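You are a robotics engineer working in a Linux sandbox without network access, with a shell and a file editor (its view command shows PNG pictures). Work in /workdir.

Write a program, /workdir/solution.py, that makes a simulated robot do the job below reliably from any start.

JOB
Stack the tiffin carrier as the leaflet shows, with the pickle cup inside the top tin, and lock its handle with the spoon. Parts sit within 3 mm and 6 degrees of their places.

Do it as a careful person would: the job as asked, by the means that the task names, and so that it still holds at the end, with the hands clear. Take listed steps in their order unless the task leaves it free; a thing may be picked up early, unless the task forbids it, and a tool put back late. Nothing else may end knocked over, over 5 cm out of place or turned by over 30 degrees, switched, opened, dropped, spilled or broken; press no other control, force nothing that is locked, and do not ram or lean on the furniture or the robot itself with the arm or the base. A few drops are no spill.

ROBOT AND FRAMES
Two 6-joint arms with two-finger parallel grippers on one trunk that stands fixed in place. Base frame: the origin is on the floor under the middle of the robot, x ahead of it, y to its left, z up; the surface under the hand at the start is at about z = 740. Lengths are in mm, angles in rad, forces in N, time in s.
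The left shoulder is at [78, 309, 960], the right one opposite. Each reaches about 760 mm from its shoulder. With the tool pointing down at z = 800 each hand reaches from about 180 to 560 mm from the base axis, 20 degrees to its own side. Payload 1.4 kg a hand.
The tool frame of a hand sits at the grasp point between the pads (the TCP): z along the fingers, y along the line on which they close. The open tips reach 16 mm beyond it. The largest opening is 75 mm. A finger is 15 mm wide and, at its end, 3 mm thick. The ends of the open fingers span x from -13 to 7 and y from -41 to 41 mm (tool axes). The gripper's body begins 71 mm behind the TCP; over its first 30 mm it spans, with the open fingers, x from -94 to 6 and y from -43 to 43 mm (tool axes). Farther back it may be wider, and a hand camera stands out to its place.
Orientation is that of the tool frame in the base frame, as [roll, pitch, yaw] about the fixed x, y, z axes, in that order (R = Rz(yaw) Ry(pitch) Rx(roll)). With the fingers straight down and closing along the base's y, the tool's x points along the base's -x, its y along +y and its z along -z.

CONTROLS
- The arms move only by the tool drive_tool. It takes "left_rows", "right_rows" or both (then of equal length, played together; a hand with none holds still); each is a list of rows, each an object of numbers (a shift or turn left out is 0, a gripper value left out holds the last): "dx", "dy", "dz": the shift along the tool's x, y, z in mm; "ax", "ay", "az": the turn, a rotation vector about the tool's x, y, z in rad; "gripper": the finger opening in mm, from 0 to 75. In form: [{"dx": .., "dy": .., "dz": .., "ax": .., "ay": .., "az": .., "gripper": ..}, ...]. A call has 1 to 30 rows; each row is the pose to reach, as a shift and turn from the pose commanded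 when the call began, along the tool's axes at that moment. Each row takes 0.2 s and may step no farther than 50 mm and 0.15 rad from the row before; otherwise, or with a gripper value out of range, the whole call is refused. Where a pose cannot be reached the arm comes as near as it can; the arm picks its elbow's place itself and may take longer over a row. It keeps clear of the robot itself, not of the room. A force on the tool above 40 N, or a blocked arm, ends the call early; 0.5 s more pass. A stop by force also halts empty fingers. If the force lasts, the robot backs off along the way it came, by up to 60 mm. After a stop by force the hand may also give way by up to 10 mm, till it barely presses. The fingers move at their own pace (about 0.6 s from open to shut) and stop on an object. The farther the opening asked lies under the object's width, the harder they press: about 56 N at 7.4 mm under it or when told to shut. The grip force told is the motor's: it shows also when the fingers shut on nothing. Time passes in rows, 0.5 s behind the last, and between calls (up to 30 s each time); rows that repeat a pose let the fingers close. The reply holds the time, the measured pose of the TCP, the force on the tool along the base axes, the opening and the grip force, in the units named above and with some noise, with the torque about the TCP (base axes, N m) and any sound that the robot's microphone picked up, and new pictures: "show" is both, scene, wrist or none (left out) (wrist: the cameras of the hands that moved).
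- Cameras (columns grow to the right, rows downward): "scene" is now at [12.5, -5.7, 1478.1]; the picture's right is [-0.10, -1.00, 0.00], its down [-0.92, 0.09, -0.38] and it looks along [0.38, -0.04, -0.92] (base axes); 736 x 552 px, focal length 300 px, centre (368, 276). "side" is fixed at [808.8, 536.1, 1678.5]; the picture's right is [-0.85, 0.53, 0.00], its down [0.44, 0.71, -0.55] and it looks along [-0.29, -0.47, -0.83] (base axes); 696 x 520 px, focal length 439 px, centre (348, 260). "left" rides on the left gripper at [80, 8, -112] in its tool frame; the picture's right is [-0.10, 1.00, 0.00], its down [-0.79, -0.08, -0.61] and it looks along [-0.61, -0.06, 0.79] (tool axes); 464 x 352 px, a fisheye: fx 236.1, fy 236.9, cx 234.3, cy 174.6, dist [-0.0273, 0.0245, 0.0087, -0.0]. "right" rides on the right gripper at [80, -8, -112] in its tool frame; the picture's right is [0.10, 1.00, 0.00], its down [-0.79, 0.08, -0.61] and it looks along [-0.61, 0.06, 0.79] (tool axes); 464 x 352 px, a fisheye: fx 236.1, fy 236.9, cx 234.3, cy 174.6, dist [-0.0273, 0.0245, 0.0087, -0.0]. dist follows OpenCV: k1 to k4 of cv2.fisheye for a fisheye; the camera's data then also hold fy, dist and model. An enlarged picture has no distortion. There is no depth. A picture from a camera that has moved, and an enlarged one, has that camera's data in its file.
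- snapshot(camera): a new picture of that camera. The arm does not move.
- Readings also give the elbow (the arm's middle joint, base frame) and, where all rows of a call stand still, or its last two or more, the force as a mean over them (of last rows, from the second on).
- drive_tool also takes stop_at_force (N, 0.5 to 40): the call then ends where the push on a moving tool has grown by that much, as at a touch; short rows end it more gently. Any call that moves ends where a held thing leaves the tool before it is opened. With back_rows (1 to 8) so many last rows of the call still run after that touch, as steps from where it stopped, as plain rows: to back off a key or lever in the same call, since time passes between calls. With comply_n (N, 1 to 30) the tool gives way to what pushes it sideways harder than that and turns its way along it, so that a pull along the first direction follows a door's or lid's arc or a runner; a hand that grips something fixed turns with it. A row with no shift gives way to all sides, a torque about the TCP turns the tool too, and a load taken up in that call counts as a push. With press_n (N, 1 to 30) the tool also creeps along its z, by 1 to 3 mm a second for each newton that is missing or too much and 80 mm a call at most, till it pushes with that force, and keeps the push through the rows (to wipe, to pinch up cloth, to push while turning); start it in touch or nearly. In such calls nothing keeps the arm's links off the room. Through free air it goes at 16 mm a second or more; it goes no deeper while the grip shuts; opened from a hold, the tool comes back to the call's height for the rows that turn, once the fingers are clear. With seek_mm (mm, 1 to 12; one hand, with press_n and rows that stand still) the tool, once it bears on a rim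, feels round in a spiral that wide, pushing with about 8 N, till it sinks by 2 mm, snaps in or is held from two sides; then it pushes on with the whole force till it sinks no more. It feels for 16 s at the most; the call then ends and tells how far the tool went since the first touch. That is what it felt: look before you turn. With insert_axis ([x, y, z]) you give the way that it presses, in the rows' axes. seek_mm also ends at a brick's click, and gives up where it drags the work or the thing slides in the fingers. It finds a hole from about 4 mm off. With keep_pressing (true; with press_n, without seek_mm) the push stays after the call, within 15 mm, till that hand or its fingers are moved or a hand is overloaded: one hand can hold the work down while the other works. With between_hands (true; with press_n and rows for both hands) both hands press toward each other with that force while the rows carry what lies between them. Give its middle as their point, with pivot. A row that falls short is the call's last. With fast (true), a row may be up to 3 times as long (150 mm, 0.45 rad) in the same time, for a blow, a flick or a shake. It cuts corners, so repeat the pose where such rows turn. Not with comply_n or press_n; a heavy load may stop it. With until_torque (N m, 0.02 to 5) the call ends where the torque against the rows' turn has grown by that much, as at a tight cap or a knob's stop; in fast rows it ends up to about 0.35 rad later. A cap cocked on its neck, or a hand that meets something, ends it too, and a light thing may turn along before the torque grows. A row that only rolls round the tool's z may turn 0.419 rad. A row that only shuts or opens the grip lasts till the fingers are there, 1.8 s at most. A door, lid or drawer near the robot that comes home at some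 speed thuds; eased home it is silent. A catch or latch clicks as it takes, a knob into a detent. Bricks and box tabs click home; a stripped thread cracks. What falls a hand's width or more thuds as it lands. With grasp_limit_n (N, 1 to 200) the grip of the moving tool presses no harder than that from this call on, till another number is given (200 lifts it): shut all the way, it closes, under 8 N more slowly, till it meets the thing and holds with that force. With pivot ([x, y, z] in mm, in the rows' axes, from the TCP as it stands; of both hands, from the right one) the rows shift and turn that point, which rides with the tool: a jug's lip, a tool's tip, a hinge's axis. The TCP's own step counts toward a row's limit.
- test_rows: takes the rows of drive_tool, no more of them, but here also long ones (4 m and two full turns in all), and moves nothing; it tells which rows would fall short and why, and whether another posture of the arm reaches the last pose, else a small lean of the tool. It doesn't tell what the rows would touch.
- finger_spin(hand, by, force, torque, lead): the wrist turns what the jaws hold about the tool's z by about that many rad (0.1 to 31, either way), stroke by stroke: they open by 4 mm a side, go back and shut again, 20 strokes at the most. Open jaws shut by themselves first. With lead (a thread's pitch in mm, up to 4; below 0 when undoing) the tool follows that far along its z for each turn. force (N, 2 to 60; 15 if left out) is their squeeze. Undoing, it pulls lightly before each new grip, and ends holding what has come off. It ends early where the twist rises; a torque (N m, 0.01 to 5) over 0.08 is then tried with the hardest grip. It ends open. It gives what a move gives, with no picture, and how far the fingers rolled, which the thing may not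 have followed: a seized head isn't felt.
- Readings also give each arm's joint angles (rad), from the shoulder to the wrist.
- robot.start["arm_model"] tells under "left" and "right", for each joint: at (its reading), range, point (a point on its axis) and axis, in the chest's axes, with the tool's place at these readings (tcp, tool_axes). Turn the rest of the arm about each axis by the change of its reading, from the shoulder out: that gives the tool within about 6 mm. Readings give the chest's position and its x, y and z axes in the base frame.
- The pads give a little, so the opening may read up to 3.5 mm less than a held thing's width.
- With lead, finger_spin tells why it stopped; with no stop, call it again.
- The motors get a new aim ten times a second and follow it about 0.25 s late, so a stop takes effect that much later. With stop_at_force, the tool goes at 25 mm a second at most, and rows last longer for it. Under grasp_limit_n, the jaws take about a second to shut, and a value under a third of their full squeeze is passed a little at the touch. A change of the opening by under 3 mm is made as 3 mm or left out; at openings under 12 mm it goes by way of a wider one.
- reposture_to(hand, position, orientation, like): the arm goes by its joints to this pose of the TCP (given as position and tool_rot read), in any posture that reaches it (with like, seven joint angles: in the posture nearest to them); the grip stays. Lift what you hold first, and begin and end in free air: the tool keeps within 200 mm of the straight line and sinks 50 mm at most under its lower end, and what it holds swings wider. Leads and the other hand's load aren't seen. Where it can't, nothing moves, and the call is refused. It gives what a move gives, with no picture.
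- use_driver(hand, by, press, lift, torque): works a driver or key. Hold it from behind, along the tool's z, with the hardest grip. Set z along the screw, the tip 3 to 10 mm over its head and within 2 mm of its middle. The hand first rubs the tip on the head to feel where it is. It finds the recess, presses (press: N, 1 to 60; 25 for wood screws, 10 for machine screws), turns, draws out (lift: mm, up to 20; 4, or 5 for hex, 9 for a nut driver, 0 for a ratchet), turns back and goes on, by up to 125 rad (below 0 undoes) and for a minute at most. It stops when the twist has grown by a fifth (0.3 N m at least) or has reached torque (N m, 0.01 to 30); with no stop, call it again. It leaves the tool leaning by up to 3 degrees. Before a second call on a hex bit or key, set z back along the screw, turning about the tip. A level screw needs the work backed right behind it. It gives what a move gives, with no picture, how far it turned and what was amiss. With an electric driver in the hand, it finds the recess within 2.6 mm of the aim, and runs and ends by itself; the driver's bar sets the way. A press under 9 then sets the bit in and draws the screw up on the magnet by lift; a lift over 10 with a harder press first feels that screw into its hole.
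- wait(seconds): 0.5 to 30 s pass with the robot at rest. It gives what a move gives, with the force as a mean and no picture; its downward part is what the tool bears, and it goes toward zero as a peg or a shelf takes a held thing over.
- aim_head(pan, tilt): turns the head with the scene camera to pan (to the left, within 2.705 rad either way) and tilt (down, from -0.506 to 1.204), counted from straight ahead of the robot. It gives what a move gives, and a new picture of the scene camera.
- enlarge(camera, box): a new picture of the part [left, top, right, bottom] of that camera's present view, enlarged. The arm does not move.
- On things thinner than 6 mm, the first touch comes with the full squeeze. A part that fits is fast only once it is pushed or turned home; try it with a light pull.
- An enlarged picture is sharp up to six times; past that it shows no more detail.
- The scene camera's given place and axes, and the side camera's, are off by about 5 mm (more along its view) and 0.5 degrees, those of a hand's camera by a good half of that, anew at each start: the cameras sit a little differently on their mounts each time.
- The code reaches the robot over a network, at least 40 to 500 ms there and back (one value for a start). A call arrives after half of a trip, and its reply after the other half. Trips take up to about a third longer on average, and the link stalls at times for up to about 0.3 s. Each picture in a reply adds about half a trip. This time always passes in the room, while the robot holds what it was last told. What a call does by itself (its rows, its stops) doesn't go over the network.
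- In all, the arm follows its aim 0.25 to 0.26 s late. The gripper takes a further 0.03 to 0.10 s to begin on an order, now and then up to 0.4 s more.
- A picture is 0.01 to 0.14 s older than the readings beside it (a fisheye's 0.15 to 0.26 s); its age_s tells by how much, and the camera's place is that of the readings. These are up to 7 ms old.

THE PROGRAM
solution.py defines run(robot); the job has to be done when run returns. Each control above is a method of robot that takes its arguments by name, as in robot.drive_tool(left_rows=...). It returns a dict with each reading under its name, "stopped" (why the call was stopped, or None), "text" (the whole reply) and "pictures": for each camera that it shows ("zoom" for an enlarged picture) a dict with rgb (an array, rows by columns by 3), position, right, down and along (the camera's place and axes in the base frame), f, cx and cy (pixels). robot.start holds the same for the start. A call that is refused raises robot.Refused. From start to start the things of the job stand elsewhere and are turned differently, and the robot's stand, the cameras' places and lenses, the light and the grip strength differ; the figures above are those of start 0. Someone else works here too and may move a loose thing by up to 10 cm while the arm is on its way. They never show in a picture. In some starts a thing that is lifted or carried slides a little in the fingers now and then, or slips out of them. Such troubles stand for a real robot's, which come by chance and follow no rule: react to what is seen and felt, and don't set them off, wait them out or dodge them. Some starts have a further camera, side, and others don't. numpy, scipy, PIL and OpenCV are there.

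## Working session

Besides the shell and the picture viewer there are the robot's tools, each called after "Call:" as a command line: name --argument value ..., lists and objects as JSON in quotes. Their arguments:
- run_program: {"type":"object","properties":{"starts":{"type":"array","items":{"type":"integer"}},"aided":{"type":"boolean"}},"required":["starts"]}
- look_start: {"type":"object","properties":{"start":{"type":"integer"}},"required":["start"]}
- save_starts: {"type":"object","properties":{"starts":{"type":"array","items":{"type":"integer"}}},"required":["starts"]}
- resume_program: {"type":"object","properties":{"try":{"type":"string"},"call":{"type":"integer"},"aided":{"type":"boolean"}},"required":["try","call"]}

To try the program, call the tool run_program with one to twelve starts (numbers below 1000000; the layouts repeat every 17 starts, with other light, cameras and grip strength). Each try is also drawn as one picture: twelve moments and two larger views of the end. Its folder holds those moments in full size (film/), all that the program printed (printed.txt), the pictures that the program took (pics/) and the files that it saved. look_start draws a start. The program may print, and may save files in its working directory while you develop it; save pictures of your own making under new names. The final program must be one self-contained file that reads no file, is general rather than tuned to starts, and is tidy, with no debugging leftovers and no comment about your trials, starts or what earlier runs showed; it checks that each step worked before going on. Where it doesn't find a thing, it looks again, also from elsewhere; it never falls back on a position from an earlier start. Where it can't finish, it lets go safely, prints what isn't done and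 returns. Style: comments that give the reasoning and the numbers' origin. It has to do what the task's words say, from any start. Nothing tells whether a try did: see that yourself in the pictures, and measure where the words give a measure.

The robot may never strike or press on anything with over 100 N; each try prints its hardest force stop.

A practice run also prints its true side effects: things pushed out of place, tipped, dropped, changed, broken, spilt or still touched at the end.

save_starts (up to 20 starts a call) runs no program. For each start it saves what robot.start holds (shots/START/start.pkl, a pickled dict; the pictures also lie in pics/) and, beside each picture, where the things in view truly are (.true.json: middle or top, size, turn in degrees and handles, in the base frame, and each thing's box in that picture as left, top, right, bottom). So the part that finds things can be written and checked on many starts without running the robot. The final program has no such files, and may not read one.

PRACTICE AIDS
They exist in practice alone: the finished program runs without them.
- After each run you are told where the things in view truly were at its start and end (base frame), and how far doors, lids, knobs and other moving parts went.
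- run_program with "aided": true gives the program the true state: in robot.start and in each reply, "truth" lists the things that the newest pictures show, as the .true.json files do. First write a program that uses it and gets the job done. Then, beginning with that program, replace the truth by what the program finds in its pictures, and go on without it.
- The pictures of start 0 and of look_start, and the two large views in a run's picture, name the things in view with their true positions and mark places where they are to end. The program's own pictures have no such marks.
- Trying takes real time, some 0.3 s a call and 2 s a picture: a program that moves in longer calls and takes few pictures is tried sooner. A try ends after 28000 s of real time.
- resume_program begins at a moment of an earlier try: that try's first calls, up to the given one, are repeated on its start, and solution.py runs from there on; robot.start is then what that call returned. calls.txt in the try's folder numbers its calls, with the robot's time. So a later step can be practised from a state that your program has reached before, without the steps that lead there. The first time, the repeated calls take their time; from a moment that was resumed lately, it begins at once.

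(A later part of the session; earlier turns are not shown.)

Call:
run_program --starts '[267,268,269,270,271,272,273,274,275,276,277,278]'

```text
start 267: the program ran to its end; ended at 908 s after 535 calls; force stops 0; side effects: none; picture: runs/061_start267/film.png
truly, at the start (base frame, mm): tiffin frame middle [429.0, 139.0, 829.0], turned -138.0 degrees; tiffin tin middle [440.0, 395.0, 764.0], turned -100.0 degrees; tin lid middle [276.0, 513.0, 750.0], turned -131.0 degrees; tiffin tin middle [621.0, 35.0, 764.0], turned -163.0 degrees; tin lid middle [283.0, -151.0, 750.0], turned -150.0 degrees; tiffin tin middle [457.0, 602.0, 764.0], turned -140.0 degrees; tin lid middle [529.0, -197.0, 750.0], turned -171.0 degrees; pickle cup middle [263.0, 370.0, 752.0], turned -13.0 degrees; carrying handle middle [281.0, 167.0, 763.0], turned -87.0 degrees; locking spoon middle [202.0, 190.0, 761.0], turned -98.0 degrees; spoon rest middle [203.0, 195.0, 752.0], turned -98.0 degrees; leaflet middle [706.0, 419.0, 873.0], turned -81.0 degrees
truly, at the end (base frame, mm): tiffin frame middle [351.0, 3.0, 829.0], turned -97.0 degrees; tiffin tin middle [352.0, 2.0, 769.0], turned 83.0 degrees; tin lid middle [352.0, 1.0, 878.0], turned 52.0 degrees; tiffin tin middle [352.0, 2.0, 862.0], turned 83.0 degrees; tin lid middle [352.0, 3.0, 832.0], turned -168.0 degrees; tiffin tin middle [352.0, 2.0, 815.0], turned 83.0 degrees; tin lid middle [351.0, 2.0, 785.0], turned 173.0 degrees; pickle cup middle [352.0, 3.0, 854.0], turned 174.0 degrees; carrying handle middle [351.0, 4.0, 911.0], turned -98.0 degrees; locking spoon middle [348.0, -15.0, 896.0], turned -97.0 degrees; spoon rest middle [203.0, 195.0, 752.0], turned -99.0 degrees

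start 268: the program ran to its end; ended at 992 s after 628 calls; force stops 0; side effects: none; picture: runs/061_start268/film.png
truly, at the start (base frame, mm): tiffin frame middle [461.0, 11.0, 829.0], turned -72.0 degrees; tiffin tin middle [453.0, 188.0, 764.0], turned -91.0 degrees; tin lid middle [261.0, 190.0, 750.0], turned -110.0 degrees; tiffin tin middle [451.0, -160.0, 764.0], turned -169.0 degrees; tin lid middle [271.0, -287.0, 750.0], turned -78.0 degrees; tiffin tin middle [281.0, 419.0, 764.0], turned -106.0 degrees; tin lid middle [514.0, -344.0, 750.0], turned -65.0 degrees; pickle cup middle [411.0, 324.0, 752.0], turned -102.0 degrees; carrying handle middle [312.0, -90.0, 763.0], turned 107.0 degrees; locking spoon middle [188.0, 3.0, 761.0], turned -93.0 degrees; spoon rest middle [189.0, 8.0, 752.0], turned -93.0 degrees; leaflet middle [674.0, 296.0, 873.0], turned -97.0 degrees
truly, at the end (base frame, mm): tiffin frame middle [368.0, -15.0, 829.0], turned -95.0 degrees; tiffin tin middle [369.0, -15.0, 862.0], turned -95.0 degrees; tin lid middle [369.0, -15.0, 878.0], turned -125.0 degrees; tiffin tin middle [368.0, -15.0, 769.0], turned -95.0 degrees; tin lid middle [369.0, -14.0, 832.0], turned 87.0 degrees; tiffin tin middle [369.0, -15.0, 815.0], turned 85.0 degrees; tin lid middle [369.0, -15.0, 785.0], turned -50.0 degrees; pickle cup middle [368.0, -15.0, 854.0], turned 123.0 degrees; carrying handle middle [369.0, -14.0, 911.0], turned -95.0 degrees; locking spoon middle [366.0, -34.0, 896.0], turned -96.0 degrees

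start 269: the program ran to its end; ended at 927 s after 561 calls; force stops 0; side effects: none; picture: runs/061_start269/film.png
truly, at the start (base frame, mm): tiffin frame middle [543.0, 94.0, 829.0], turned -9.0 degrees; tiffin tin middle [579.0, 292.0, 764.0], turned -77.0 degrees; tin lid middle [420.0, 235.0, 750.0], turned -90.0 degrees; tiffin tin middle [572.0, -114.0, 764.0], turned 43.0 degrees; tin lid middle [405.0, -119.0, 750.0], turned -78.0 degrees; tiffin tin middle [378.0, 464.0, 764.0], turned 109.0 degrees; tin lid middle [546.0, -310.0, 750.0], turned 137.0 degrees; pickle cup middle [400.0, 339.0, 752.0], turned 129.0 degrees; carrying handle middle [407.0, 64.0, 763.0], turned -95.0 degrees; locking spoon middle [294.0, 103.0, 761.0], turned -90.0 degrees; spoon rest middle [294.0, 109.0, 752.0], turned -90.0 degrees
truly, at the end (base frame, mm): tiffin frame middle [403.0, 4.0, 829.0], turned -91.0 degrees; tiffin tin middle [404.0, 5.0, 862.0], turned -91.0 degrees; tin lid middle [404.0, 3.0, 785.0], turned -141.0 degrees; tiffin tin middle [404.0, 4.0, 815.0], turned 89.0 degrees; tin lid middle [404.0, 4.0, 832.0], turned -9.0 degrees; tiffin tin middle [404.0, 3.0, 769.0], turned -91.0 degrees; tin lid middle [404.0, 5.0, 878.0], turned -174.0 degrees; pickle cup middle [404.0, 4.0, 854.0], turned 108.0 degrees; carrying handle middle [403.0, 4.0, 911.0], turned 89.0 degrees; locking spoon middle [401.0, -15.0, 896.0], turned -91.0 degrees

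start 270: the program ran to its end; ended at 1068 s after 631 calls; force stops 0; side effects: none; picture: runs/061_start270/film.png
truly, at the start (base frame, mm): tiffin frame middle [504.0, 44.0, 829.0], turned 86.0 degrees; tiffin tin middle [472.0, 220.0, 764.0], turned 95.0 degrees; tin lid middle [227.0, 248.0, 750.0], turned -89.0 degrees; tiffin tin middle [561.0, -105.0, 764.0], turned 2.0 degrees; tin lid middle [313.0, -162.0, 750.0], turned 0.0 degrees; tiffin tin middle [420.0, 388.0, 764.0], turned -32.0 degrees; tin lid middle [542.0, -285.0, 750.0], turned 19.0 degrees; pickle cup middle [292.0, 356.0, 752.0], turned -19.0 degrees; carrying handle middle [349.0, 114.0, 763.0], turned -94.0 degrees; locking spoon middle [203.0, 42.0, 761.0], turned -113.0 degrees; spoon rest middle [205.0, 47.0, 752.0], turned -113.0 degrees
truly, at the end (base frame, mm): tiffin frame middle [391.0, -21.0, 829.0], turned 84.0 degrees; tiffin tin middle [392.0, -21.0, 815.0], turned 84.0 degrees; tin lid middle [391.0, -20.0, 878.0], turned -134.0 degrees; tiffin tin middle [390.0, -20.0, 769.0], turned 85.0 degrees; tin lid middle [391.0, -20.0, 785.0], turned -104.0 degrees; tiffin tin middle [391.0, -20.0, 862.0], turned -96.0 degrees; tin lid middle [392.0, -21.0, 832.0], turned 103.0 degrees; pickle cup middle [391.0, -20.0, 854.0], turned 179.0 degrees; carrying handle middle [391.0, -20.0, 912.0], turned -96.0 degrees; locking spoon middle [388.0, -41.0, 896.0], turned -96.0 degrees

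start 271: the program ran to its end; ended at 959 s after 557 calls; force stops 0; side effects: none; picture: runs/061_start271/film.png
truly, at the start (base frame, mm): tiffin frame middle [489.0, -29.0, 829.0], turned 58.0 degrees; tiffin tin middle [486.0, 189.0, 764.0], turned -116.0 degrees; tin lid middle [316.0, 144.0, 750.0], turned -75.0 degrees; tiffin tin middle [618.0, -203.0, 764.0], turned 162.0 degrees; tin lid middle [309.0, -177.0, 750.0], turned -88.0 degrees; tiffin tin middle [496.0, 388.0, 764.0], turned 99.0 degrees; tin lid middle [432.0, -349.0, 750.0], turned -159.0 degrees; pickle cup middle [333.0, 308.0, 752.0], turned 14.0 degrees; carrying handle middle [314.0, -22.0, 763.0], turned -104.0 degrees; locking spoon middle [215.0, -43.0, 761.0], turned -92.0 degrees; spoon rest middle [215.0, -38.0, 752.0], turned -92.0 degrees
truly, at the end (base frame, mm): tiffin frame middle [371.0, 3.0, 829.0], turned 90.0 degrees; tiffin tin middle [372.0, 4.0, 862.0], turned 90.0 degrees; tin lid middle [371.0, 4.0, 832.0], turned -105.0 degrees; tiffin tin middle [372.0, 4.0, 769.0], turned -90.0 degrees; tin lid middle [371.0, 3.0, 878.0], turned -128.0 degrees; tiffin tin middle [372.0, 3.0, 815.0], turned -90.0 degrees; tin lid middle [372.0, 4.0, 785.0], turned -159.0 degrees; pickle cup middle [372.0, 3.0, 854.0], turned 9.0 degrees; carrying handle middle [371.0, 4.0, 911.0], turned 90.0 degrees; locking spoon middle [370.0, -17.0, 896.0], turned -90.0 degrees

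start 272: the program ran to its end; ended at 1247 s after 724 calls; force stops 0; side effects: none; picture: runs/061_start272/film.png
truly, at the start (base frame, mm): tiffin frame middle [605.0, 5.0, 829.0], turned -32.0 degrees; tiffin tin middle [590.0, 187.0, 764.0], turned -99.0 degrees; tin lid middle [439.0, 205.0, 750.0], turned -80.0 degrees; tiffin tin middle [725.0, -180.0, 764.0], turned -38.0 degrees; tin lid middle [436.0, -238.0, 750.0], turned -95.0 degrees; tiffin tin middle [599.0, 427.0, 764.0], turned 172.0 degrees; tin lid middle [520.0, -423.0, 750.0], turned 80.0 degrees; pickle cup middle [429.0, 440.0, 752.0], turned -163.0 degrees; carrying handle middle [434.0, -26.0, 763.0], turned -111.0 degrees; locking spoon middle [313.0, 73.0, 761.0], turned -101.0 degrees; spoon rest middle [315.0, 78.0, 752.0], turned -101.0 degrees
truly, at the end (base frame, mm): tiffin frame middle [420.0, 4.0, 829.0], turned -88.0 degrees; tiffin tin middle [421.0, 3.0, 815.0], turned 91.0 degrees; tin lid middle [421.0, 2.0, 785.0], turned -39.0 degrees; tiffin tin middle [421.0, 3.0, 862.0], turned 92.0 degrees; tin lid middle [421.0, 3.0, 832.0], turned -44.0 degrees; tiffin tin middle [421.0, 2.0, 769.0], turned 92.0 degrees; tin lid middle [421.0, 4.0, 878.0], turned 151.0 degrees; pickle cup middle [421.0, 5.0, 854.0], turned 142.0 degrees; carrying handle middle [420.0, 4.0, 911.0], turned -88.0 degrees; locking spoon middle [419.0, -16.0, 896.0], turned -89.0 degrees
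Trying again: the cup doesn't line up with its place

start 273: the program ran to its end; ended at 1034 s after 586 calls; force stops 0; side effects: none; picture: runs/061_start273/film.png
truly, at the start (base frame, mm): tiffin frame middle [471.0, 62.0, 829.0], turned 19.0 degrees; tiffin tin middle [494.0, 285.0, 764.0], turned -44.0 degrees; tin lid middle [318.0, 217.0, 750.0], turned -90.0 degrees; tiffin tin middle [563.0, -114.0, 764.0], turned -89.0 degrees; tin lid middle [279.0, -187.0, 750.0], turned -120.0 degrees; tiffin tin middle [476.0, 460.0, 764.0], turned -176.0 degrees; tin lid middle [561.0, -388.0, 750.0], turned -158.0 degrees; pickle cup middle [251.0, 406.0, 752.0], turned 146.0 degrees; carrying handle middle [336.0, 70.0, 763.0], turned -99.0 degrees; locking spoon middle [207.0, 123.0, 761.0], turned -98.0 degrees; spoon rest middle [208.0, 129.0, 752.0], turned -98.0 degrees
truly, at the end (base frame, mm): tiffin frame middle [373.0, -1.0, 829.0], turned 92.0 degrees; tiffin tin middle [373.0, -1.0, 815.0], turned -88.0 degrees; tin lid middle [373.0, 0.0, 832.0], turned -89.0 degrees; tiffin tin middle [374.0, -1.0, 862.0], turned -88.0 degrees; tin lid middle [374.0, -2.0, 785.0], turned 143.0 degrees; tiffin tin middle [374.0, -2.0, 769.0], turned 92.0 degrees; tin lid middle [375.0, 0.0, 878.0], turned -97.0 degrees; pickle cup middle [374.0, -1.0, 854.0], turned 125.0 degrees; carrying handle middle [374.0, 0.0, 911.0], turned -88.0 degrees; locking spoon middle [373.0, -22.0, 896.0], turned -88.0 degrees; spoon rest middle [208.0, 129.0, 752.0], turned -98.0 degrees
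Trying again: the spoon doesn't line up with its place

start 274: the program ran to its end; ended at 1258 s after 641 calls; force stops 0; side effects: none; picture: runs/061_start274/film.png
truly, at the start (base frame, mm): tiffin frame middle [471.0, 187.0, 829.0], turned 94.0 degrees; tiffin tin middle [488.0, 340.0, 764.0], turned -166.0 degrees; tin lid middle [285.0, 404.0, 750.0], turned -176.0 degrees; tiffin tin middle [490.0, -44.0, 764.0], turned 91.0 degrees; tin lid middle [317.0, -123.0, 750.0], turned 77.0 degrees; tiffin tin middle [351.0, 601.0, 764.0], turned -117.0 degrees; tin lid middle [477.0, -307.0, 750.0], turned -64.0 degrees; pickle cup middle [479.0, 509.0, 752.0], turned -89.0 degrees; carrying handle middle [334.0, 115.0, 763.0], turned -89.0 degrees; locking spoon middle [262.0, 136.0, 761.0], turned -90.0 degrees; spoon rest middle [262.0, 141.0, 752.0], turned -90.0 degrees
truly, at the end (base frame, mm): tiffin frame middle [372.0, 10.0, 829.0], turned 88.0 degrees; tiffin tin middle [373.0, 9.0, 815.0], turned 88.0 degrees; tin lid middle [373.0, 9.0, 785.0], turned 72.0 degrees; tiffin tin middle [373.0, 10.0, 862.0], turned 88.0 degrees; tin lid middle [373.0, 10.0, 878.0], turned 75.0 degrees; tiffin tin middle [373.0, 9.0, 769.0], turned 88.0 degrees; tin lid middle [373.0, 10.0, 832.0], turned 26.0 degrees; pickle cup middle [372.0, 10.0, 854.0], turned 168.0 degrees; carrying handle middle [373.0, 11.0, 911.0], turned -92.0 degrees; locking spoon middle [370.0, -9.0, 896.0], turned -92.0 degrees; spoon rest middle [262.0, 141.0, 752.0], turned -90.0 degrees

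start 275: the program ran to its end; ended at 1170 s after 664 calls; force stops 0; side effects: none; picture: runs/061_start275/film.png
truly, at the start (base frame, mm): tiffin frame middle [517.0, 80.0, 829.0], turned 7.0 degrees; tiffin tin middle [523.0, 293.0, 764.0], turned -115.0 degrees; tin lid middle [345.0, 227.0, 750.0], turned 165.0 degrees; tiffin tin middle [655.0, -92.0, 764.0], turned 170.0 degrees; tin lid middle [423.0, -92.0, 750.0], turned 45.0 degrees; tiffin tin middle [466.0, 494.0, 764.0], turned 69.0 degrees; tin lid middle [422.0, -283.0, 750.0], turned 75.0 degrees; pickle cup middle [293.0, 452.0, 752.0], turned -162.0 degrees; carrying handle middle [335.0, 70.0, 763.0], turned -90.0 degrees; locking spoon middle [244.0, 38.0, 761.0], turned -95.0 degrees; spoon rest middle [245.0, 43.0, 752.0], turned -95.0 degrees
truly, at the end (base frame, mm): tiffin frame middle [371.0, -2.0, 829.0], turned 85.0 degrees; tiffin tin middle [373.0, -2.0, 862.0], turned 85.0 degrees; tin lid middle [373.0, -2.0, 878.0], turned -170.0 degrees; tiffin tin middle [373.0, -1.0, 769.0], turned -95.0 degrees; tin lid middle [373.0, -1.0, 832.0], turned -79.0 degrees; tiffin tin middle [373.0, -2.0, 815.0], turned -95.0 degrees; tin lid middle [373.0, -1.0, 785.0], turned 60.0 degrees; pickle cup middle [372.0, -1.0, 854.0], turned 163.0 degrees; carrying handle middle [372.0, -1.0, 911.0], turned -95.0 degrees; locking spoon middle [369.0, -20.0, 896.0], turned -96.0 degrees

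start 276: the program ran to its end; ended at 973 s after 599 calls; force stops 0; side effects: none; picture: runs/061_start276/film.png
truly, at the start (base frame, mm): tiffin frame middle [403.0, -30.0, 829.0], turned -91.0 degrees; tiffin tin middle [526.0, 140.0, 764.0], turned -22.0 degrees; tin lid middle [299.0, 211.0, 750.0], turned 63.0 degrees; tiffin tin middle [464.0, -195.0, 764.0], turned 39.0 degrees; tin lid middle [240.0, -286.0, 750.0], turned -7.0 degrees; tiffin tin middle [422.0, 417.0, 764.0], turned -93.0 degrees; tin lid middle [437.0, -481.0, 750.0], turned 137.0 degrees; pickle cup middle [516.0, 279.0, 752.0], turned -77.0 degrees; carrying handle middle [274.0, -59.0, 763.0], turned -86.0 degrees; locking spoon middle [198.0, -99.0, 761.0], turned -88.0 degrees; spoon rest middle [198.0, -94.0, 752.0], turned -88.0 degrees
truly, at the end (base frame, mm): tiffin frame middle [351.0, 5.0, 829.0], turned -88.0 degrees; tiffin tin middle [352.0, 4.0, 815.0], turned -88.0 degrees; tin lid middle [352.0, 4.0, 832.0], turned 65.0 degrees; tiffin tin middle [352.0, 4.0, 862.0], turned 92.0 degrees; tin lid middle [352.0, 4.0, 878.0], turned -35.0 degrees; tiffin tin middle [352.0, 4.0, 769.0], turned 92.0 degrees; tin lid middle [352.0, 4.0, 785.0], turned -171.0 degrees; pickle cup middle [352.0, 5.0, 854.0], turned -156.0 degrees; carrying handle middle [351.0, 6.0, 911.0], turned 93.0 degrees; locking spoon middle [351.0, -15.0, 896.0], turned -88.0 degrees

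start 277: the program ran to its end; ended at 1172 s after 647 calls; force stops 0; side effects: none; picture: runs/061_start277/film.png
truly, at the start (base frame, mm): tiffin frame middle [522.0, 108.0, 829.0], turned -101.0 degrees; tiffin tin middle [587.0, 333.0, 764.0], turned 153.0 degrees; tin lid middle [420.0, 285.0, 750.0], turned -90.0 degrees; tiffin tin middle [684.0, -93.0, 764.0], turned 90.0 degrees; tin lid middle [485.0, -57.0, 750.0], turned -151.0 degrees; tiffin tin middle [566.0, 505.0, 764.0], turned -86.0 degrees; tin lid middle [401.0, -255.0, 750.0], turned 44.0 degrees; pickle cup middle [317.0, 375.0, 752.0], turned 167.0 degrees; carrying handle middle [392.0, 121.0, 763.0], turned 81.0 degrees; locking spoon middle [292.0, 59.0, 761.0], turned -93.0 degrees
truly, at the end (base frame, mm): tiffin frame middle [409.0, -4.0, 829.0], turned -92.0 degrees; tiffin tin middle [410.0, -5.0, 815.0], turned 88.0 degrees; tin lid middle [411.0, -5.0, 832.0], turned -43.0 degrees; tiffin tin middle [410.0, -4.0, 862.0], turned 88.0 degrees; tin lid middle [410.0, -4.0, 878.0], turned -144.0 degrees; tiffin tin middle [409.0, -4.0, 769.0], turned 88.0 degrees; tin lid middle [410.0, -4.0, 785.0], turned -17.0 degrees; pickle cup middle [409.0, -4.0, 854.0], turned 5.0 degrees; carrying handle middle [409.0, -3.0, 911.0], turned 87.0 degrees; locking spoon middle [407.0, -23.0, 896.0], turned -93.0 degrees
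Trying again: the lid isn't where it was

start 278: the program ran to its end; ended at 1233 s after 674 calls; force stops 0; side effects: none; picture: runs/061_start278/film.png
truly, at the start (base frame, mm): tiffin frame middle [423.0, -32.0, 829.0], turned 78.0 degrees; tiffin tin middle [474.0, 192.0, 764.0], turned -100.0 degrees; tin lid middle [333.0, 181.0, 750.0], turned -94.0 degrees; tiffin tin middle [544.0, -266.0, 764.0], turned 83.0 degrees; tin lid middle [401.0, -226.0, 750.0], turned -80.0 degrees; tiffin tin middle [432.0, 379.0, 764.0], turned -48.0 degrees; tin lid middle [348.0, -405.0, 750.0], turned -61.0 degrees; pickle cup middle [570.0, -124.0, 752.0], turned 121.0 degrees; carrying handle middle [295.0, -47.0, 763.0], turned -98.0 degrees; locking spoon middle [196.0, 1.0, 761.0], turned -105.0 degrees; spoon rest middle [198.0, 6.0, 752.0], turned -105.0 degrees
truly, at the end (base frame, mm): tiffin frame middle [371.0, -34.0, 829.0], turned 85.0 degrees; tiffin tin middle [372.0, -34.0, 862.0], turned -95.0 degrees; tin lid middle [372.0, -33.0, 878.0], turned -109.0 degrees; tiffin tin middle [372.0, -33.0, 769.0], turned -95.0 degrees; tin lid middle [372.0, -33.0, 785.0], turned -86.0 degrees; tiffin tin middle [372.0, -33.0, 815.0], turned -95.0 degrees; tin lid middle [372.0, -33.0, 832.0], turned 114.0 degrees; pickle cup middle [371.0, -34.0, 854.0], turned 158.0 degrees; carrying handle middle [371.0, -33.0, 911.0], turned 85.0 degrees; locking spoon middle [368.0, -53.0, 896.0], turned -96.0 degrees
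Trying again: the handle isn't where it was
```

```bash
cd /workdir; md5sum solution.py bak/final_061.py runs/061_start278/solution.py
```

```text
c8a9e8b0d5886710505ddc828d031a68  solution.py
c8a9e8b0d5886710505ddc828d031a68  bak/final_061.py
c8a9e8b0d5886710505ddc828d031a68  runs/061_start278/solution.py
```

View /workdir/runs/061_start272/film.png

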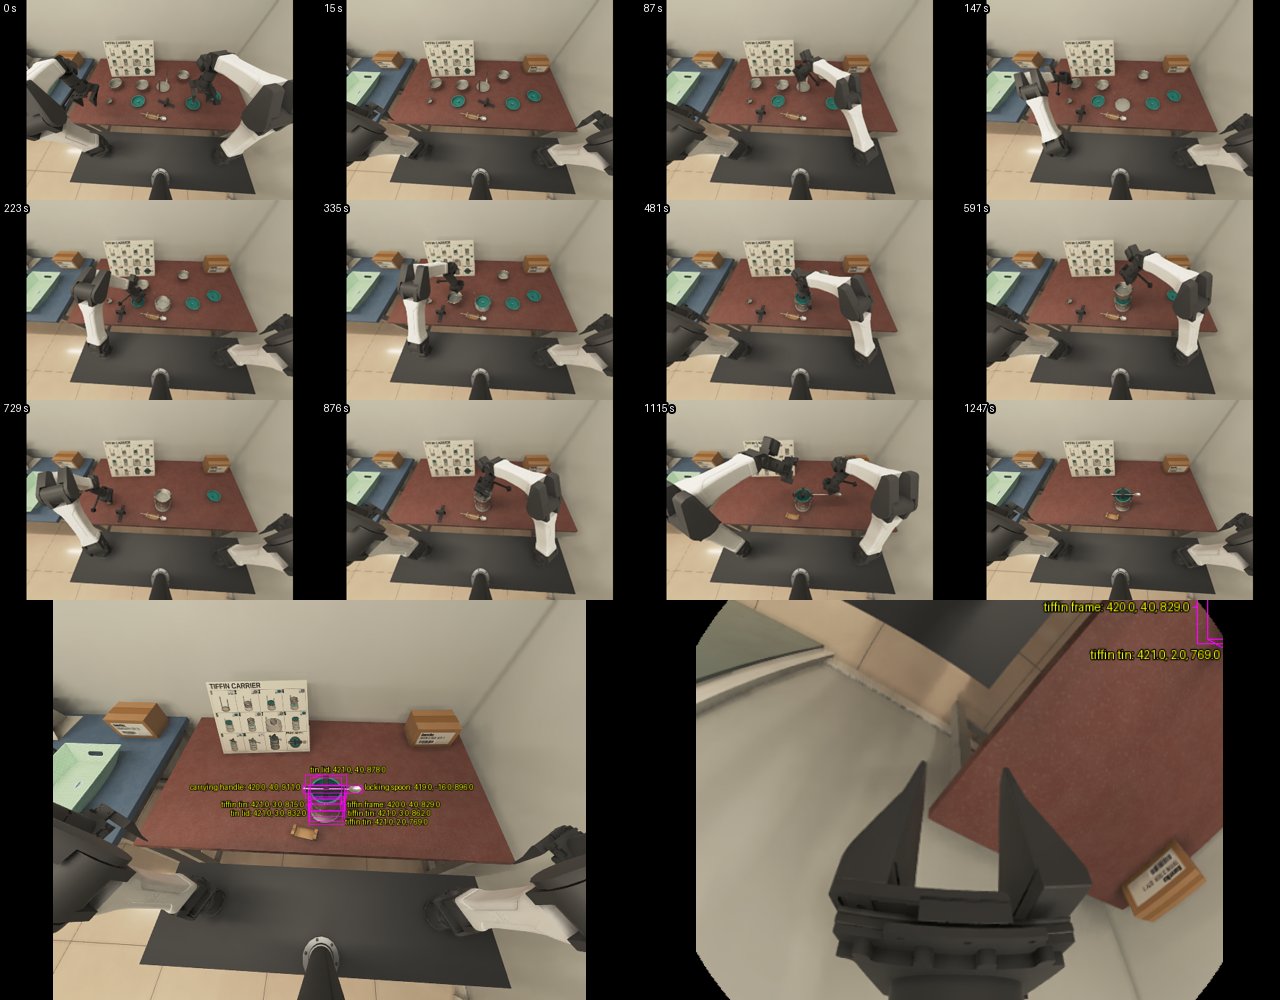

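Call:
run_program --starts '[279,280,281,282,283,284,285,286,287,288,289,290]'

```text
start 279: the program ran to its end; ended at 1013 s after 563 calls; force stops 0; side effects: none; picture: runs/062_start279/film.png
truly, at the start (base frame, mm): tiffin frame middle [567.0, 101.0, 829.0], turned -84.0 degrees; tiffin tin middle [529.0, 279.0, 764.0], turned -52.0 degrees; tin lid middle [334.0, 223.0, 750.0], turned -98.0 degrees; tiffin tin middle [556.0, -68.0, 764.0], turned 23.0 degrees; tin lid middle [313.0, -231.0, 750.0], turned -114.0 degrees; tiffin tin middle [514.0, 496.0, 764.0], turned 77.0 degrees; tin lid middle [554.0, -297.0, 750.0], turned 24.0 degrees; pickle cup middle [311.0, 400.0, 752.0], turned 30.0 degrees; carrying handle middle [413.0, 97.0, 763.0], turned -178.0 degrees; locking spoon middle [293.0, 0.0, 761.0], turned -80.0 degrees; spoon rest middle [293.0, 5.0, 752.0], turned -80.0 degrees
truly, at the end (base frame, mm): tiffin frame middle [415.0, -2.0, 829.0], turned -93.0 degrees; tiffin tin middle [416.0, -1.0, 862.0], turned -92.0 degrees; tin lid middle [417.0, -2.0, 832.0], turned -161.0 degrees; tiffin tin middle [416.0, -1.0, 769.0], turned 87.0 degrees; tin lid middle [416.0, -1.0, 785.0], turned -47.0 degrees; tiffin tin middle [416.0, -2.0, 815.0], turned 87.0 degrees; tin lid middle [415.0, -1.0, 878.0], turned 71.0 degrees; pickle cup middle [416.0, -2.0, 854.0], turned 10.0 degrees; carrying handle middle [415.0, -1.0, 911.0], turned 87.0 degrees; locking spoon middle [413.0, -20.0, 896.0], turned -93.0 degrees

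start 280: the program ran to its end; ended at 1393 s after 805 calls; force stops 0; side effects: none; picture: runs/062_start280/film.png
truly, at the start (base frame, mm): tiffin frame middle [434.0, 162.0, 829.0], turned 177.0 degrees; tiffin tin middle [532.0, 370.0, 764.0], turned -74.0 degrees; tin lid middle [354.0, 348.0, 750.0], turned 49.0 degrees; tiffin tin middle [540.0, -25.0, 764.0], turned 90.0 degrees; tin lid middle [305.0, 3.0, 750.0], turned -83.0 degrees; tiffin tin middle [513.0, 593.0, 764.0], turned 115.0 degrees; tin lid middle [466.0, -208.0, 750.0], turned 125.0 degrees; pickle cup middle [342.0, 532.0, 752.0], turned -148.0 degrees; carrying handle middle [285.0, 165.0, 763.0], turned -116.0 degrees; locking spoon middle [181.0, 210.0, 761.0], turned -90.0 degrees; spoon rest middle [181.0, 215.0, 752.0], turned -90.0 degrees
truly, at the end (base frame, mm): tiffin frame middle [351.0, -7.0, 829.0], turned -98.0 degrees; tiffin tin middle [351.0, -7.0, 815.0], turned 83.0 degrees; tin lid middle [352.0, -8.0, 785.0], turned -48.0 degrees; tiffin tin middle [351.0, -7.0, 862.0], turned 82.0 degrees; tin lid middle [351.0, -6.0, 878.0], turned 34.0 degrees; tiffin tin middle [352.0, -8.0, 769.0], turned -98.0 degrees; tin lid middle [351.0, -7.0, 832.0], turned -161.0 degrees; pickle cup middle [351.0, -7.0, 854.0], turned 146.0 degrees; carrying handle middle [351.0, -6.0, 911.0], turned -98.0 degrees; locking spoon middle [347.0, -27.0, 896.0], turned -98.0 degrees; spoon rest middle [181.0, 214.0, 752.0], turned -91.0 degrees
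Trying again: the tin doesn't line up with its place
Trying again: the right arm was stopped: stopped in row 6 (right hand): the held thing left the tool; the commanded pose is now the measured one

start 281: the program ran to its end; ended at 1218 s after 599 calls; force stops 0; side effects: none; picture: runs/062_start281/film.png
truly, at the start (base frame, mm): tiffin frame middle [399.0, 119.0, 829.0], turned -96.0 degrees; tiffin tin middle [462.0, 293.0, 764.0], turned -53.0 degrees; tin lid middle [234.0, 314.0, 750.0], turned 11.0 degrees; tiffin tin middle [645.0, 57.0, 764.0], turned -18.0 degrees; tin lid middle [341.0, -62.0, 750.0], turned -128.0 degrees; tiffin tin middle [416.0, 520.0, 764.0], turned -148.0 degrees; tin lid middle [633.0, -159.0, 750.0], turned 180.0 degrees; pickle cup middle [253.0, 439.0, 752.0], turned 28.0 degrees; carrying handle middle [281.0, 127.0, 763.0], turned -90.0 degrees; locking spoon middle [209.0, 99.0, 761.0], turned -94.0 degrees; spoon rest middle [210.0, 104.0, 752.0], turned -94.0 degrees; leaflet middle [686.0, 453.0, 873.0], turned -93.0 degrees
truly, at the end (base frame, mm): tiffin frame middle [352.0, -24.0, 829.0], turned -99.0 degrees; tiffin tin middle [352.0, -25.0, 815.0], turned -99.0 degrees; tin lid middle [353.0, -25.0, 832.0], turned -98.0 degrees; tiffin tin middle [352.0, -24.0, 862.0], turned -99.0 degrees; tin lid middle [354.0, -25.0, 785.0], turned -166.0 degrees; tiffin tin middle [353.0, -26.0, 769.0], turned 81.0 degrees; tin lid middle [352.0, -24.0, 878.0], turned -89.0 degrees; pickle cup middle [352.0, -23.0, 854.0], turned -22.0 degrees; carrying handle middle [353.0, -23.0, 911.0], turned -99.0 degrees; locking spoon middle [348.0, -43.0, 896.0], turned -99.0 degrees; spoon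 rest middle [209.0, 104.0, 752.0], turned -93.0 degrees

start 282: the program ran to its end; ended at 1033 s after 551 calls; force stops 0; side effects: none; picture: runs/062_start282/film.png
truly, at the start (base frame, mm): tiffin frame middle [404.0, 7.0, 829.0], turned -95.0 degrees; tiffin tin middle [520.0, 186.0, 764.0], turned -118.0 degrees; tin lid middle [312.0, 173.0, 750.0], turned -92.0 degrees; tiffin tin middle [586.0, -75.0, 764.0], turned 104.0 degrees; tin lid middle [340.0, -147.0, 750.0], turned -79.0 degrees; tiffin tin middle [366.0, 466.0, 764.0], turned -42.0 degrees; tin lid middle [364.0, -316.0, 750.0], turned 48.0 degrees; pickle cup middle [316.0, 278.0, 752.0], turned -176.0 degrees; carrying handle middle [285.0, 20.0, 763.0], turned -90.0 degrees; locking spoon middle [194.0, -52.0, 761.0], turned -75.0 degrees; spoon rest middle [193.0, -47.0, 752.0], turned -75.0 degrees
truly, at the end (base frame, mm): tiffin frame middle [372.0, 2.0, 829.0], turned -93.0 degrees; tiffin tin middle [373.0, 3.0, 815.0], turned 87.0 degrees; tin lid middle [373.0, 2.0, 878.0], turned -45.0 degrees; tiffin tin middle [373.0, 3.0, 862.0], turned 87.0 degrees; tin lid middle [373.0, 2.0, 785.0], turned -162.0 degrees; tiffin tin middle [373.0, 2.0, 769.0], turned -93.0 degrees; tin lid middle [373.0, 3.0, 832.0], turned -154.0 degrees; pickle cup middle [373.0, 2.0, 854.0], turned -166.0 degrees; carrying handle middle [372.0, 2.0, 911.0], turned 87.0 degrees; locking spoon middle [370.0, -16.0, 896.0], turned -93.0 degrees
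Trying again: the left arm was stopped: stopped in row 2 (left hand): the arm was blocked; the commanded pose is now the measured one

start 283: the program ran to its end; ended at 1157 s after 658 calls; force stops 0; side effects: none; picture: runs/062_start283/film.png
truly, at the start (base frame, mm): tiffin frame middle [523.0, 144.0, 829.0], turned -121.0 degrees; tiffin tin middle [447.0, 353.0, 764.0], turned -94.0 degrees; tin lid middle [301.0, 364.0, 750.0], turned -106.0 degrees; tiffin tin middle [549.0, -73.0, 764.0], turned 84.0 degrees; tin lid middle [377.0, -53.0, 750.0], turned -103.0 degrees; tiffin tin middle [535.0, 531.0, 764.0], turned 146.0 degrees; tin lid middle [395.0, -218.0, 750.0], turned 8.0 degrees; pickle cup middle [344.0, 506.0, 752.0], turned -25.0 degrees; carrying handle middle [353.0, 175.0, 763.0], turned -80.0 degrees; locking spoon middle [257.0, 147.0, 761.0], turned -96.0 degrees; spoon rest middle [258.0, 153.0, 752.0], turned -96.0 degrees
truly, at the end (base frame, mm): tiffin frame middle [360.0, -1.0, 829.0], turned -93.0 degrees; tiffin tin middle [361.0, -1.0, 769.0], turned 87.0 degrees; tin lid middle [361.0, -1.0, 832.0], turned 72.0 degrees; tiffin tin middle [361.0, -1.0, 815.0], turned 87.0 degrees; tin lid middle [361.0, -2.0, 878.0], turned -87.0 degrees; tiffin tin middle [361.0, -2.0, 862.0], turned 87.0 degrees; tin lid middle [361.0, -1.0, 785.0], turned 5.0 degrees; pickle cup middle [360.0, -2.0, 854.0], turned -80.0 degrees; carrying handle middle [360.0, -1.0, 912.0], turned -93.0 degrees; locking spoon middle [358.0, -20.0, 896.0], turned -94.0 degrees; spoon rest middle [257.0, 152.0, 752.0], turned -96.0 degrees

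start 284: the program ran to its end; ended at 1031 s after 555 calls; force stops 0; side effects: none; picture: runs/062_start284/film.png
truly, at the start (base frame, mm): tiffin frame middle [429.0, 139.0, 829.0], turned -138.0 degrees; tiffin tin middle [440.0, 395.0, 764.0], turned -100.0 degrees; tin lid middle [276.0, 513.0, 750.0], turned -131.0 degrees; tiffin tin middle [621.0, 35.0, 764.0], turned -163.0 degrees; tin lid middle [283.0, -150.0, 750.0], turned -150.0 degrees; tiffin tin middle [457.0, 602.0, 764.0], turned -140.0 degrees; tin lid middle [529.0, -197.0, 750.0], turned -171.0 degrees; pickle cup middle [263.0, 370.0, 752.0], turned -13.0 degrees; carrying handle middle [281.0, 167.0, 763.0], turned -87.0 degrees; locking spoon middle [202.0, 190.0, 761.0], turned -98.0 degrees; spoon rest middle [203.0, 195.0, 752.0], turned -98.0 degrees; leaflet middle [706.0, 419.0, 873.0], turned -81.0 degrees
truly, at the end (base frame, mm): tiffin frame middle [363.0, 3.0, 829.0], turned -95.0 degrees; tiffin tin middle [363.0, 3.0, 815.0], turned 85.0 degrees; tin lid middle [364.0, 4.0, 785.0], turned 114.0 degrees; tiffin tin middle [363.0, 2.0, 862.0], turned 85.0 degrees; tin lid middle [364.0, 2.0, 878.0], turned 153.0 degrees; tiffin tin middle [364.0, 3.0, 769.0], turned 85.0 degrees; tin lid middle [364.0, 3.0, 832.0], turned -97.0 degrees; pickle cup middle [363.0, 3.0, 854.0], turned 178.0 degrees; carrying handle middle [363.0, 4.0, 911.0], turned -96.0 degrees; locking spoon middle [360.0, -16.0, 896.0], turned -96.0 degrees; spoon rest middle [203.0, 195.0, 752.0], turned -98.0 degrees

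start 285: the program ran to its end; ended at 1281 s after 698 calls; force stops 0; side effects: none; picture: runs/062_start285/film.png
truly, at the start (base frame, mm): tiffin frame middle [461.0, 11.0, 829.0], turned -72.0 degrees; tiffin tin middle [453.0, 188.0, 764.0], turned -91.0 degrees; tin lid middle [261.0, 190.0, 750.0], turned -110.0 degrees; tiffin tin middle [451.0, -160.0, 764.0], turned -169.0 degrees; tin lid middle [271.0, -287.0, 750.0], turned -78.0 degrees; tiffin tin middle [281.0, 419.0, 764.0], turned -106.0 degrees; tin lid middle [514.0, -344.0, 750.0], turned -65.0 degrees; pickle cup middle [411.0, 324.0, 752.0], turned -102.0 degrees; carrying handle middle [312.0, -90.0, 763.0], turned 107.0 degrees; locking spoon middle [188.0, 3.0, 761.0], turned -93.0 degrees; spoon rest middle [189.0, 8.0, 752.0], turned -93.0 degrees; leaflet middle [674.0, 296.0, 873.0], turned -97.0 degrees
truly, at the end (base frame, mm): tiffin frame middle [353.0, 72.0, 829.0], turned -79.0 degrees; tiffin tin middle [354.0, 71.0, 862.0], turned -79.0 degrees; tin lid middle [353.0, 72.0, 785.0], turned 1.0 degrees; tiffin tin middle [354.0, 71.0, 815.0], turned 101.0 degrees; tin lid middle [354.0, 71.0, 878.0], turned 83.0 degrees; tiffin tin middle [352.0, 72.0, 769.0], turned 101.0 degrees; tin lid middle [354.0, 71.0, 832.0], turned -24.0 degrees; pickle cup middle [354.0, 73.0, 854.0], turned 138.0 degrees; carrying handle middle [353.0, 73.0, 911.0], turned 102.0 degrees; locking spoon middle [356.0, 54.0, 896.0], turned -79.0 degrees
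Trying again: the lid isn't where it was

start 286: the program ran to its end; ended at 1078 s after 538 calls; force stops 0; side effects: none; picture: runs/062_start286/film.png
truly, at the start (base frame, mm): tiffin frame middle [543.0, 94.0, 829.0], turned -9.0 degrees; tiffin tin middle [579.0, 292.0, 764.0], turned -77.0 degrees; tin lid middle [420.0, 235.0, 750.0], turned -90.0 degrees; tiffin tin middle [572.0, -114.0, 764.0], turned 43.0 degrees; tin lid middle [405.0, -119.0, 750.0], turned -78.0 degrees; tiffin tin middle [378.0, 464.0, 764.0], turned 109.0 degrees; tin lid middle [546.0, -310.0, 750.0], turned 137.0 degrees; pickle cup middle [400.0, 339.0, 752.0], turned 129.0 degrees; carrying handle middle [407.0, 64.0, 763.0], turned -95.0 degrees; locking spoon middle [294.0, 103.0, 761.0], turned -90.0 degrees; spoon rest middle [294.0, 109.0, 752.0], turned -90.0 degrees
truly, at the end (base frame, mm): tiffin frame middle [401.0, 7.0, 829.0], turned -92.0 degrees; tiffin tin middle [402.0, 6.0, 862.0], turned -92.0 degrees; tin lid middle [402.0, 5.0, 878.0], turned -72.0 degrees; tiffin tin middle [402.0, 7.0, 815.0], turned 88.0 degrees; tin lid middle [402.0, 8.0, 785.0], turned -140.0 degrees; tiffin tin middle [402.0, 7.0, 769.0], turned -92.0 degrees; tin lid middle [402.0, 7.0, 832.0], turned 145.0 degrees; pickle cup middle [402.0, 6.0, 854.0], turned 127.0 degrees; carrying handle middle [401.0, 8.0, 911.0], turned 88.0 degrees; locking spoon middle [399.0, -12.0, 896.0], turned -92.0 degrees

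start 287: the program ran to its end; ended at 1257 s after 688 calls; force stops 0; side effects: none; picture: runs/062_start287/film.png
truly, at the start (base frame, mm): tiffin frame middle [504.0, 44.0, 829.0], turned 86.0 degrees; tiffin tin middle [472.0, 220.0, 764.0], turned 95.0 degrees; tin lid middle [227.0, 248.0, 750.0], turned -89.0 degrees; tiffin tin middle [561.0, -105.0, 764.0], turned 2.0 degrees; tin lid middle [313.0, -162.0, 750.0], turned 0.0 degrees; tiffin tin middle [420.0, 388.0, 764.0], turned -32.0 degrees; tin lid middle [542.0, -285.0, 750.0], turned 19.0 degrees; pickle cup middle [292.0, 356.0, 752.0], turned -19.0 degrees; carrying handle middle [349.0, 114.0, 763.0], turned -94.0 degrees; locking spoon middle [203.0, 42.0, 761.0], turned -113.0 degrees; spoon rest middle [205.0, 47.0, 752.0], turned -113.0 degrees
truly, at the end (base frame, mm): tiffin frame middle [391.0, -24.0, 829.0], turned 82.0 degrees; tiffin tin middle [392.0, -25.0, 815.0], turned 82.0 degrees; tin lid middle [393.0, -24.0, 878.0], turned -137.0 degrees; tiffin tin middle [392.0, -24.0, 769.0], turned 82.0 degrees; tin lid middle [392.0, -25.0, 832.0], turned -19.0 degrees; tiffin tin middle [392.0, -23.0, 862.0], turned -98.0 degrees; tin lid middle [392.0, -24.0, 785.0], turned 21.0 degrees; pickle cup middle [392.0, -23.0, 854.0], turned 178.0 degrees; carrying handle middle [391.0, -24.0, 911.0], turned -98.0 degrees; locking spoon middle [388.0, -42.0, 896.0], turned -99.0 degrees
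Trying again: the right arm was stopped: stopped in row 12 (right hand): the held thing left the tool; the commanded pose is now the measured one

start 288: the program ran to its end; ended at 1064 s after 542 calls; force stops 0; side effects: none; picture: runs/062_start288/film.png
truly, at the start (base frame, mm): tiffin frame middle [489.0, -29.0, 829.0], turned 58.0 degrees; tiffin tin middle [486.0, 189.0, 764.0], turned -116.0 degrees; tin lid middle [316.0, 144.0, 750.0], turned -75.0 degrees; tiffin tin middle [618.0, -203.0, 764.0], turned 162.0 degrees; tin lid middle [309.0, -177.0, 750.0], turned -88.0 degrees; tiffin tin middle [496.0, 388.0, 764.0], turned 99.0 degrees; tin lid middle [432.0, -349.0, 750.0], turned -159.0 degrees; pickle cup middle [333.0, 308.0, 752.0], turned 14.0 degrees; carrying handle middle [314.0, -22.0, 763.0], turned -104.0 degrees; locking spoon middle [215.0, -43.0, 761.0], turned -92.0 degrees; spoon rest middle [215.0, -38.0, 752.0], turned -92.0 degrees
truly, at the end (base frame, mm): tiffin frame middle [373.0, -3.0, 829.0], turned 88.0 degrees; tiffin tin middle [374.0, -4.0, 862.0], turned 88.0 degrees; tin lid middle [374.0, -4.0, 878.0], turned -57.0 degrees; tiffin tin middle [374.0, -3.0, 769.0], turned -92.0 degrees; tin lid middle [374.0, -3.0, 832.0], turned -101.0 degrees; tiffin tin middle [374.0, -3.0, 815.0], turned -92.0 degrees; tin lid middle [374.0, -3.0, 785.0], turned 160.0 degrees; pickle cup middle [373.0, -4.0, 854.0], turned 13.0 degrees; carrying handle middle [373.0, -2.0, 911.0], turned 87.0 degrees; locking spoon middle [371.0, -24.0, 896.0], turned -93.0 degrees

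start 289: the program ran to its end; ended at 1142 s after 655 calls; force stops 0; side effects: none; picture: runs/062_start289/film.png
truly, at the start (base frame, mm): tiffin frame middle [605.0, 5.0, 829.0], turned -32.0 degrees; tiffin tin middle [590.0, 187.0, 764.0], turned -99.0 degrees; tin lid middle [439.0, 205.0, 750.0], turned -80.0 degrees; tiffin tin middle [725.0, -180.0, 764.0], turned -38.0 degrees; tin lid middle [436.0, -238.0, 750.0], turned -95.0 degrees; tiffin tin middle [599.0, 427.0, 764.0], turned 172.0 degrees; tin lid middle [520.0, -423.0, 750.0], turned 80.0 degrees; pickle cup middle [429.0, 440.0, 752.0], turned -163.0 degrees; carrying handle middle [434.0, -26.0, 763.0], turned -111.0 degrees; locking spoon middle [313.0, 73.0, 761.0], turned -101.0 degrees; spoon rest middle [315.0, 78.0, 752.0], turned -101.0 degrees
truly, at the end (base frame, mm): tiffin frame middle [419.0, 4.0, 829.0], turned -90.0 degrees; tiffin tin middle [420.0, 4.0, 815.0], turned 90.0 degrees; tin lid middle [420.0, 5.0, 785.0], turned -110.0 degrees; tiffin tin middle [418.0, 4.0, 862.0], turned 90.0 degrees; tin lid middle [419.0, 4.0, 832.0], turned -135.0 degrees; tiffin tin middle [419.0, 4.0, 769.0], turned 90.0 degrees; tin lid middle [418.0, 4.0, 878.0], turned 144.0 degrees; pickle cup middle [418.0, 4.0, 854.0], turned 66.0 degrees; carrying handle middle [419.0, 5.0, 911.0], turned 90.0 degrees; locking spoon middle [418.0, -15.0, 896.0], turned -90.0 degrees
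Trying again: the cup isn't where it was
Trying again: the right arm was stopped: stopped in row 8 (right hand): the held thing left the tool; the commanded pose is now the measured one

start 290: the program ran to its end; ended at 1115 s after 613 calls; force stops 0; side effects: none; picture: runs/062_start290/film.png
truly, at the start (base frame, mm): tiffin frame middle [471.0, 62.0, 829.0], turned 19.0 degrees; tiffin tin middle [494.0, 285.0, 764.0], turned -44.0 degrees; tin lid middle [318.0, 217.0, 750.0], turned -90.0 degrees; tiffin tin middle [563.0, -114.0, 764.0], turned -89.0 degrees; tin lid middle [279.0, -187.0, 750.0], turned -120.0 degrees; tiffin tin middle [476.0, 460.0, 764.0], turned -176.0 degrees; tin lid middle [561.0, -388.0, 750.0], turned -158.0 degrees; pickle cup middle [251.0, 406.0, 752.0], turned 146.0 degrees; carrying handle middle [336.0, 70.0, 763.0], turned -99.0 degrees; locking spoon middle [207.0, 123.0, 761.0], turned -98.0 degrees; spoon rest middle [208.0, 129.0, 752.0], turned -98.0 degrees
truly, at the end (base frame, mm): tiffin frame middle [373.0, -2.0, 829.0], turned 90.0 degrees; tiffin tin middle [374.0, -1.0, 815.0], turned -90.0 degrees; tin lid middle [374.0, -1.0, 832.0], turned -90.0 degrees; tiffin tin middle [373.0, -2.0, 862.0], turned -90.0 degrees; tin lid middle [373.0, -2.0, 878.0], turned -119.0 degrees; tiffin tin middle [372.0, -1.0, 769.0], turned 90.0 degrees; tin lid middle [373.0, -1.0, 785.0], turned -138.0 degrees; pickle cup middle [373.0, -2.0, 854.0], turned -17.0 degrees; carrying handle middle [373.0, -1.0, 911.0], turned 90.0 degrees; locking spoon middle [372.0, -22.0, 896.0], turned -90.0 degrees; spoon rest middle [208.0, 129.0, 752.0], turned -97.0 degrees
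Trying again: the left arm was stopped: stopped in row 8 (left hand): the held thing left the tool; the commanded pose is now the measured one
Trying again: the lid isn't where it was
```

```bash
cd /workdir; md5sum solution.py; cat runs/062_start282/printed.txt; grep -n -E "reposture|snapshot" runs/062_start282/calls.txt | cut -d: -f2 | tr '\n' ';'; echo; grep -h -c . runs/06[12]*/printed.txt | tr '\n' ' '; echo; cat runs/06[12]*/printed.txt | cut -c1-200 | sed -E 's/row [0-9]+/row N/; s/(left|right) (arm|hand)/\2/g' | sort | uniq -c
```

```text
c8a9e8b0d5886710505ddc828d031a68  solution.py
Trying again: the left arm was stopped: stopped in row 2 (left hand): the arm was blocked; the commanded pose is now the measured one
1 0.2 s snapshot;2 0.5 s snapshot;3 0.8 s snapshot;4 1.1 s snapshot;9 8.5 s snapshot;14 12.5 s snapshot;24 18.5 s snapshot;25 20.4 s snapshot;26 22.4 s snapshot;27 30.2 s snapshot;38 55.0 s reposture_to;43 61.3 s snapshot;67 106.3 s snapshot;95 154.1 s snapshot;136 244.1 s snapshot;177 323.9 s snapshot;223 420.2 s snapshot;258 490.2 s snapshot;296 563.8 s snapshot;332 630.4 s snapshot;361 683.8 s snapshot;397 757.0 s snapshot;440 827.8 s snapshot;
0 0 0 0 0 1 1 0 0 0 1 1 0 2 0 1 0 0 1 0 1 0 2 2 
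      1 Trying again: the arm was stopped: stopped in row N (hand): the arm was blocked; the commanded pose is now the measured one
      4 Trying again: the arm was stopped: stopped in row N (hand): the held thing left the tool; the commanded pose is now the measured one
      1 Trying again: the cup doesn't line up with its place
      1 Trying again: the cup isn't where it was
      1 Trying again: the handle isn't where it was
      3 Trying again: the lid isn't where it was
      1 Trying again: the spoon doesn't line up with its place
      1 Trying again: the tin doesn't line up with its place
```

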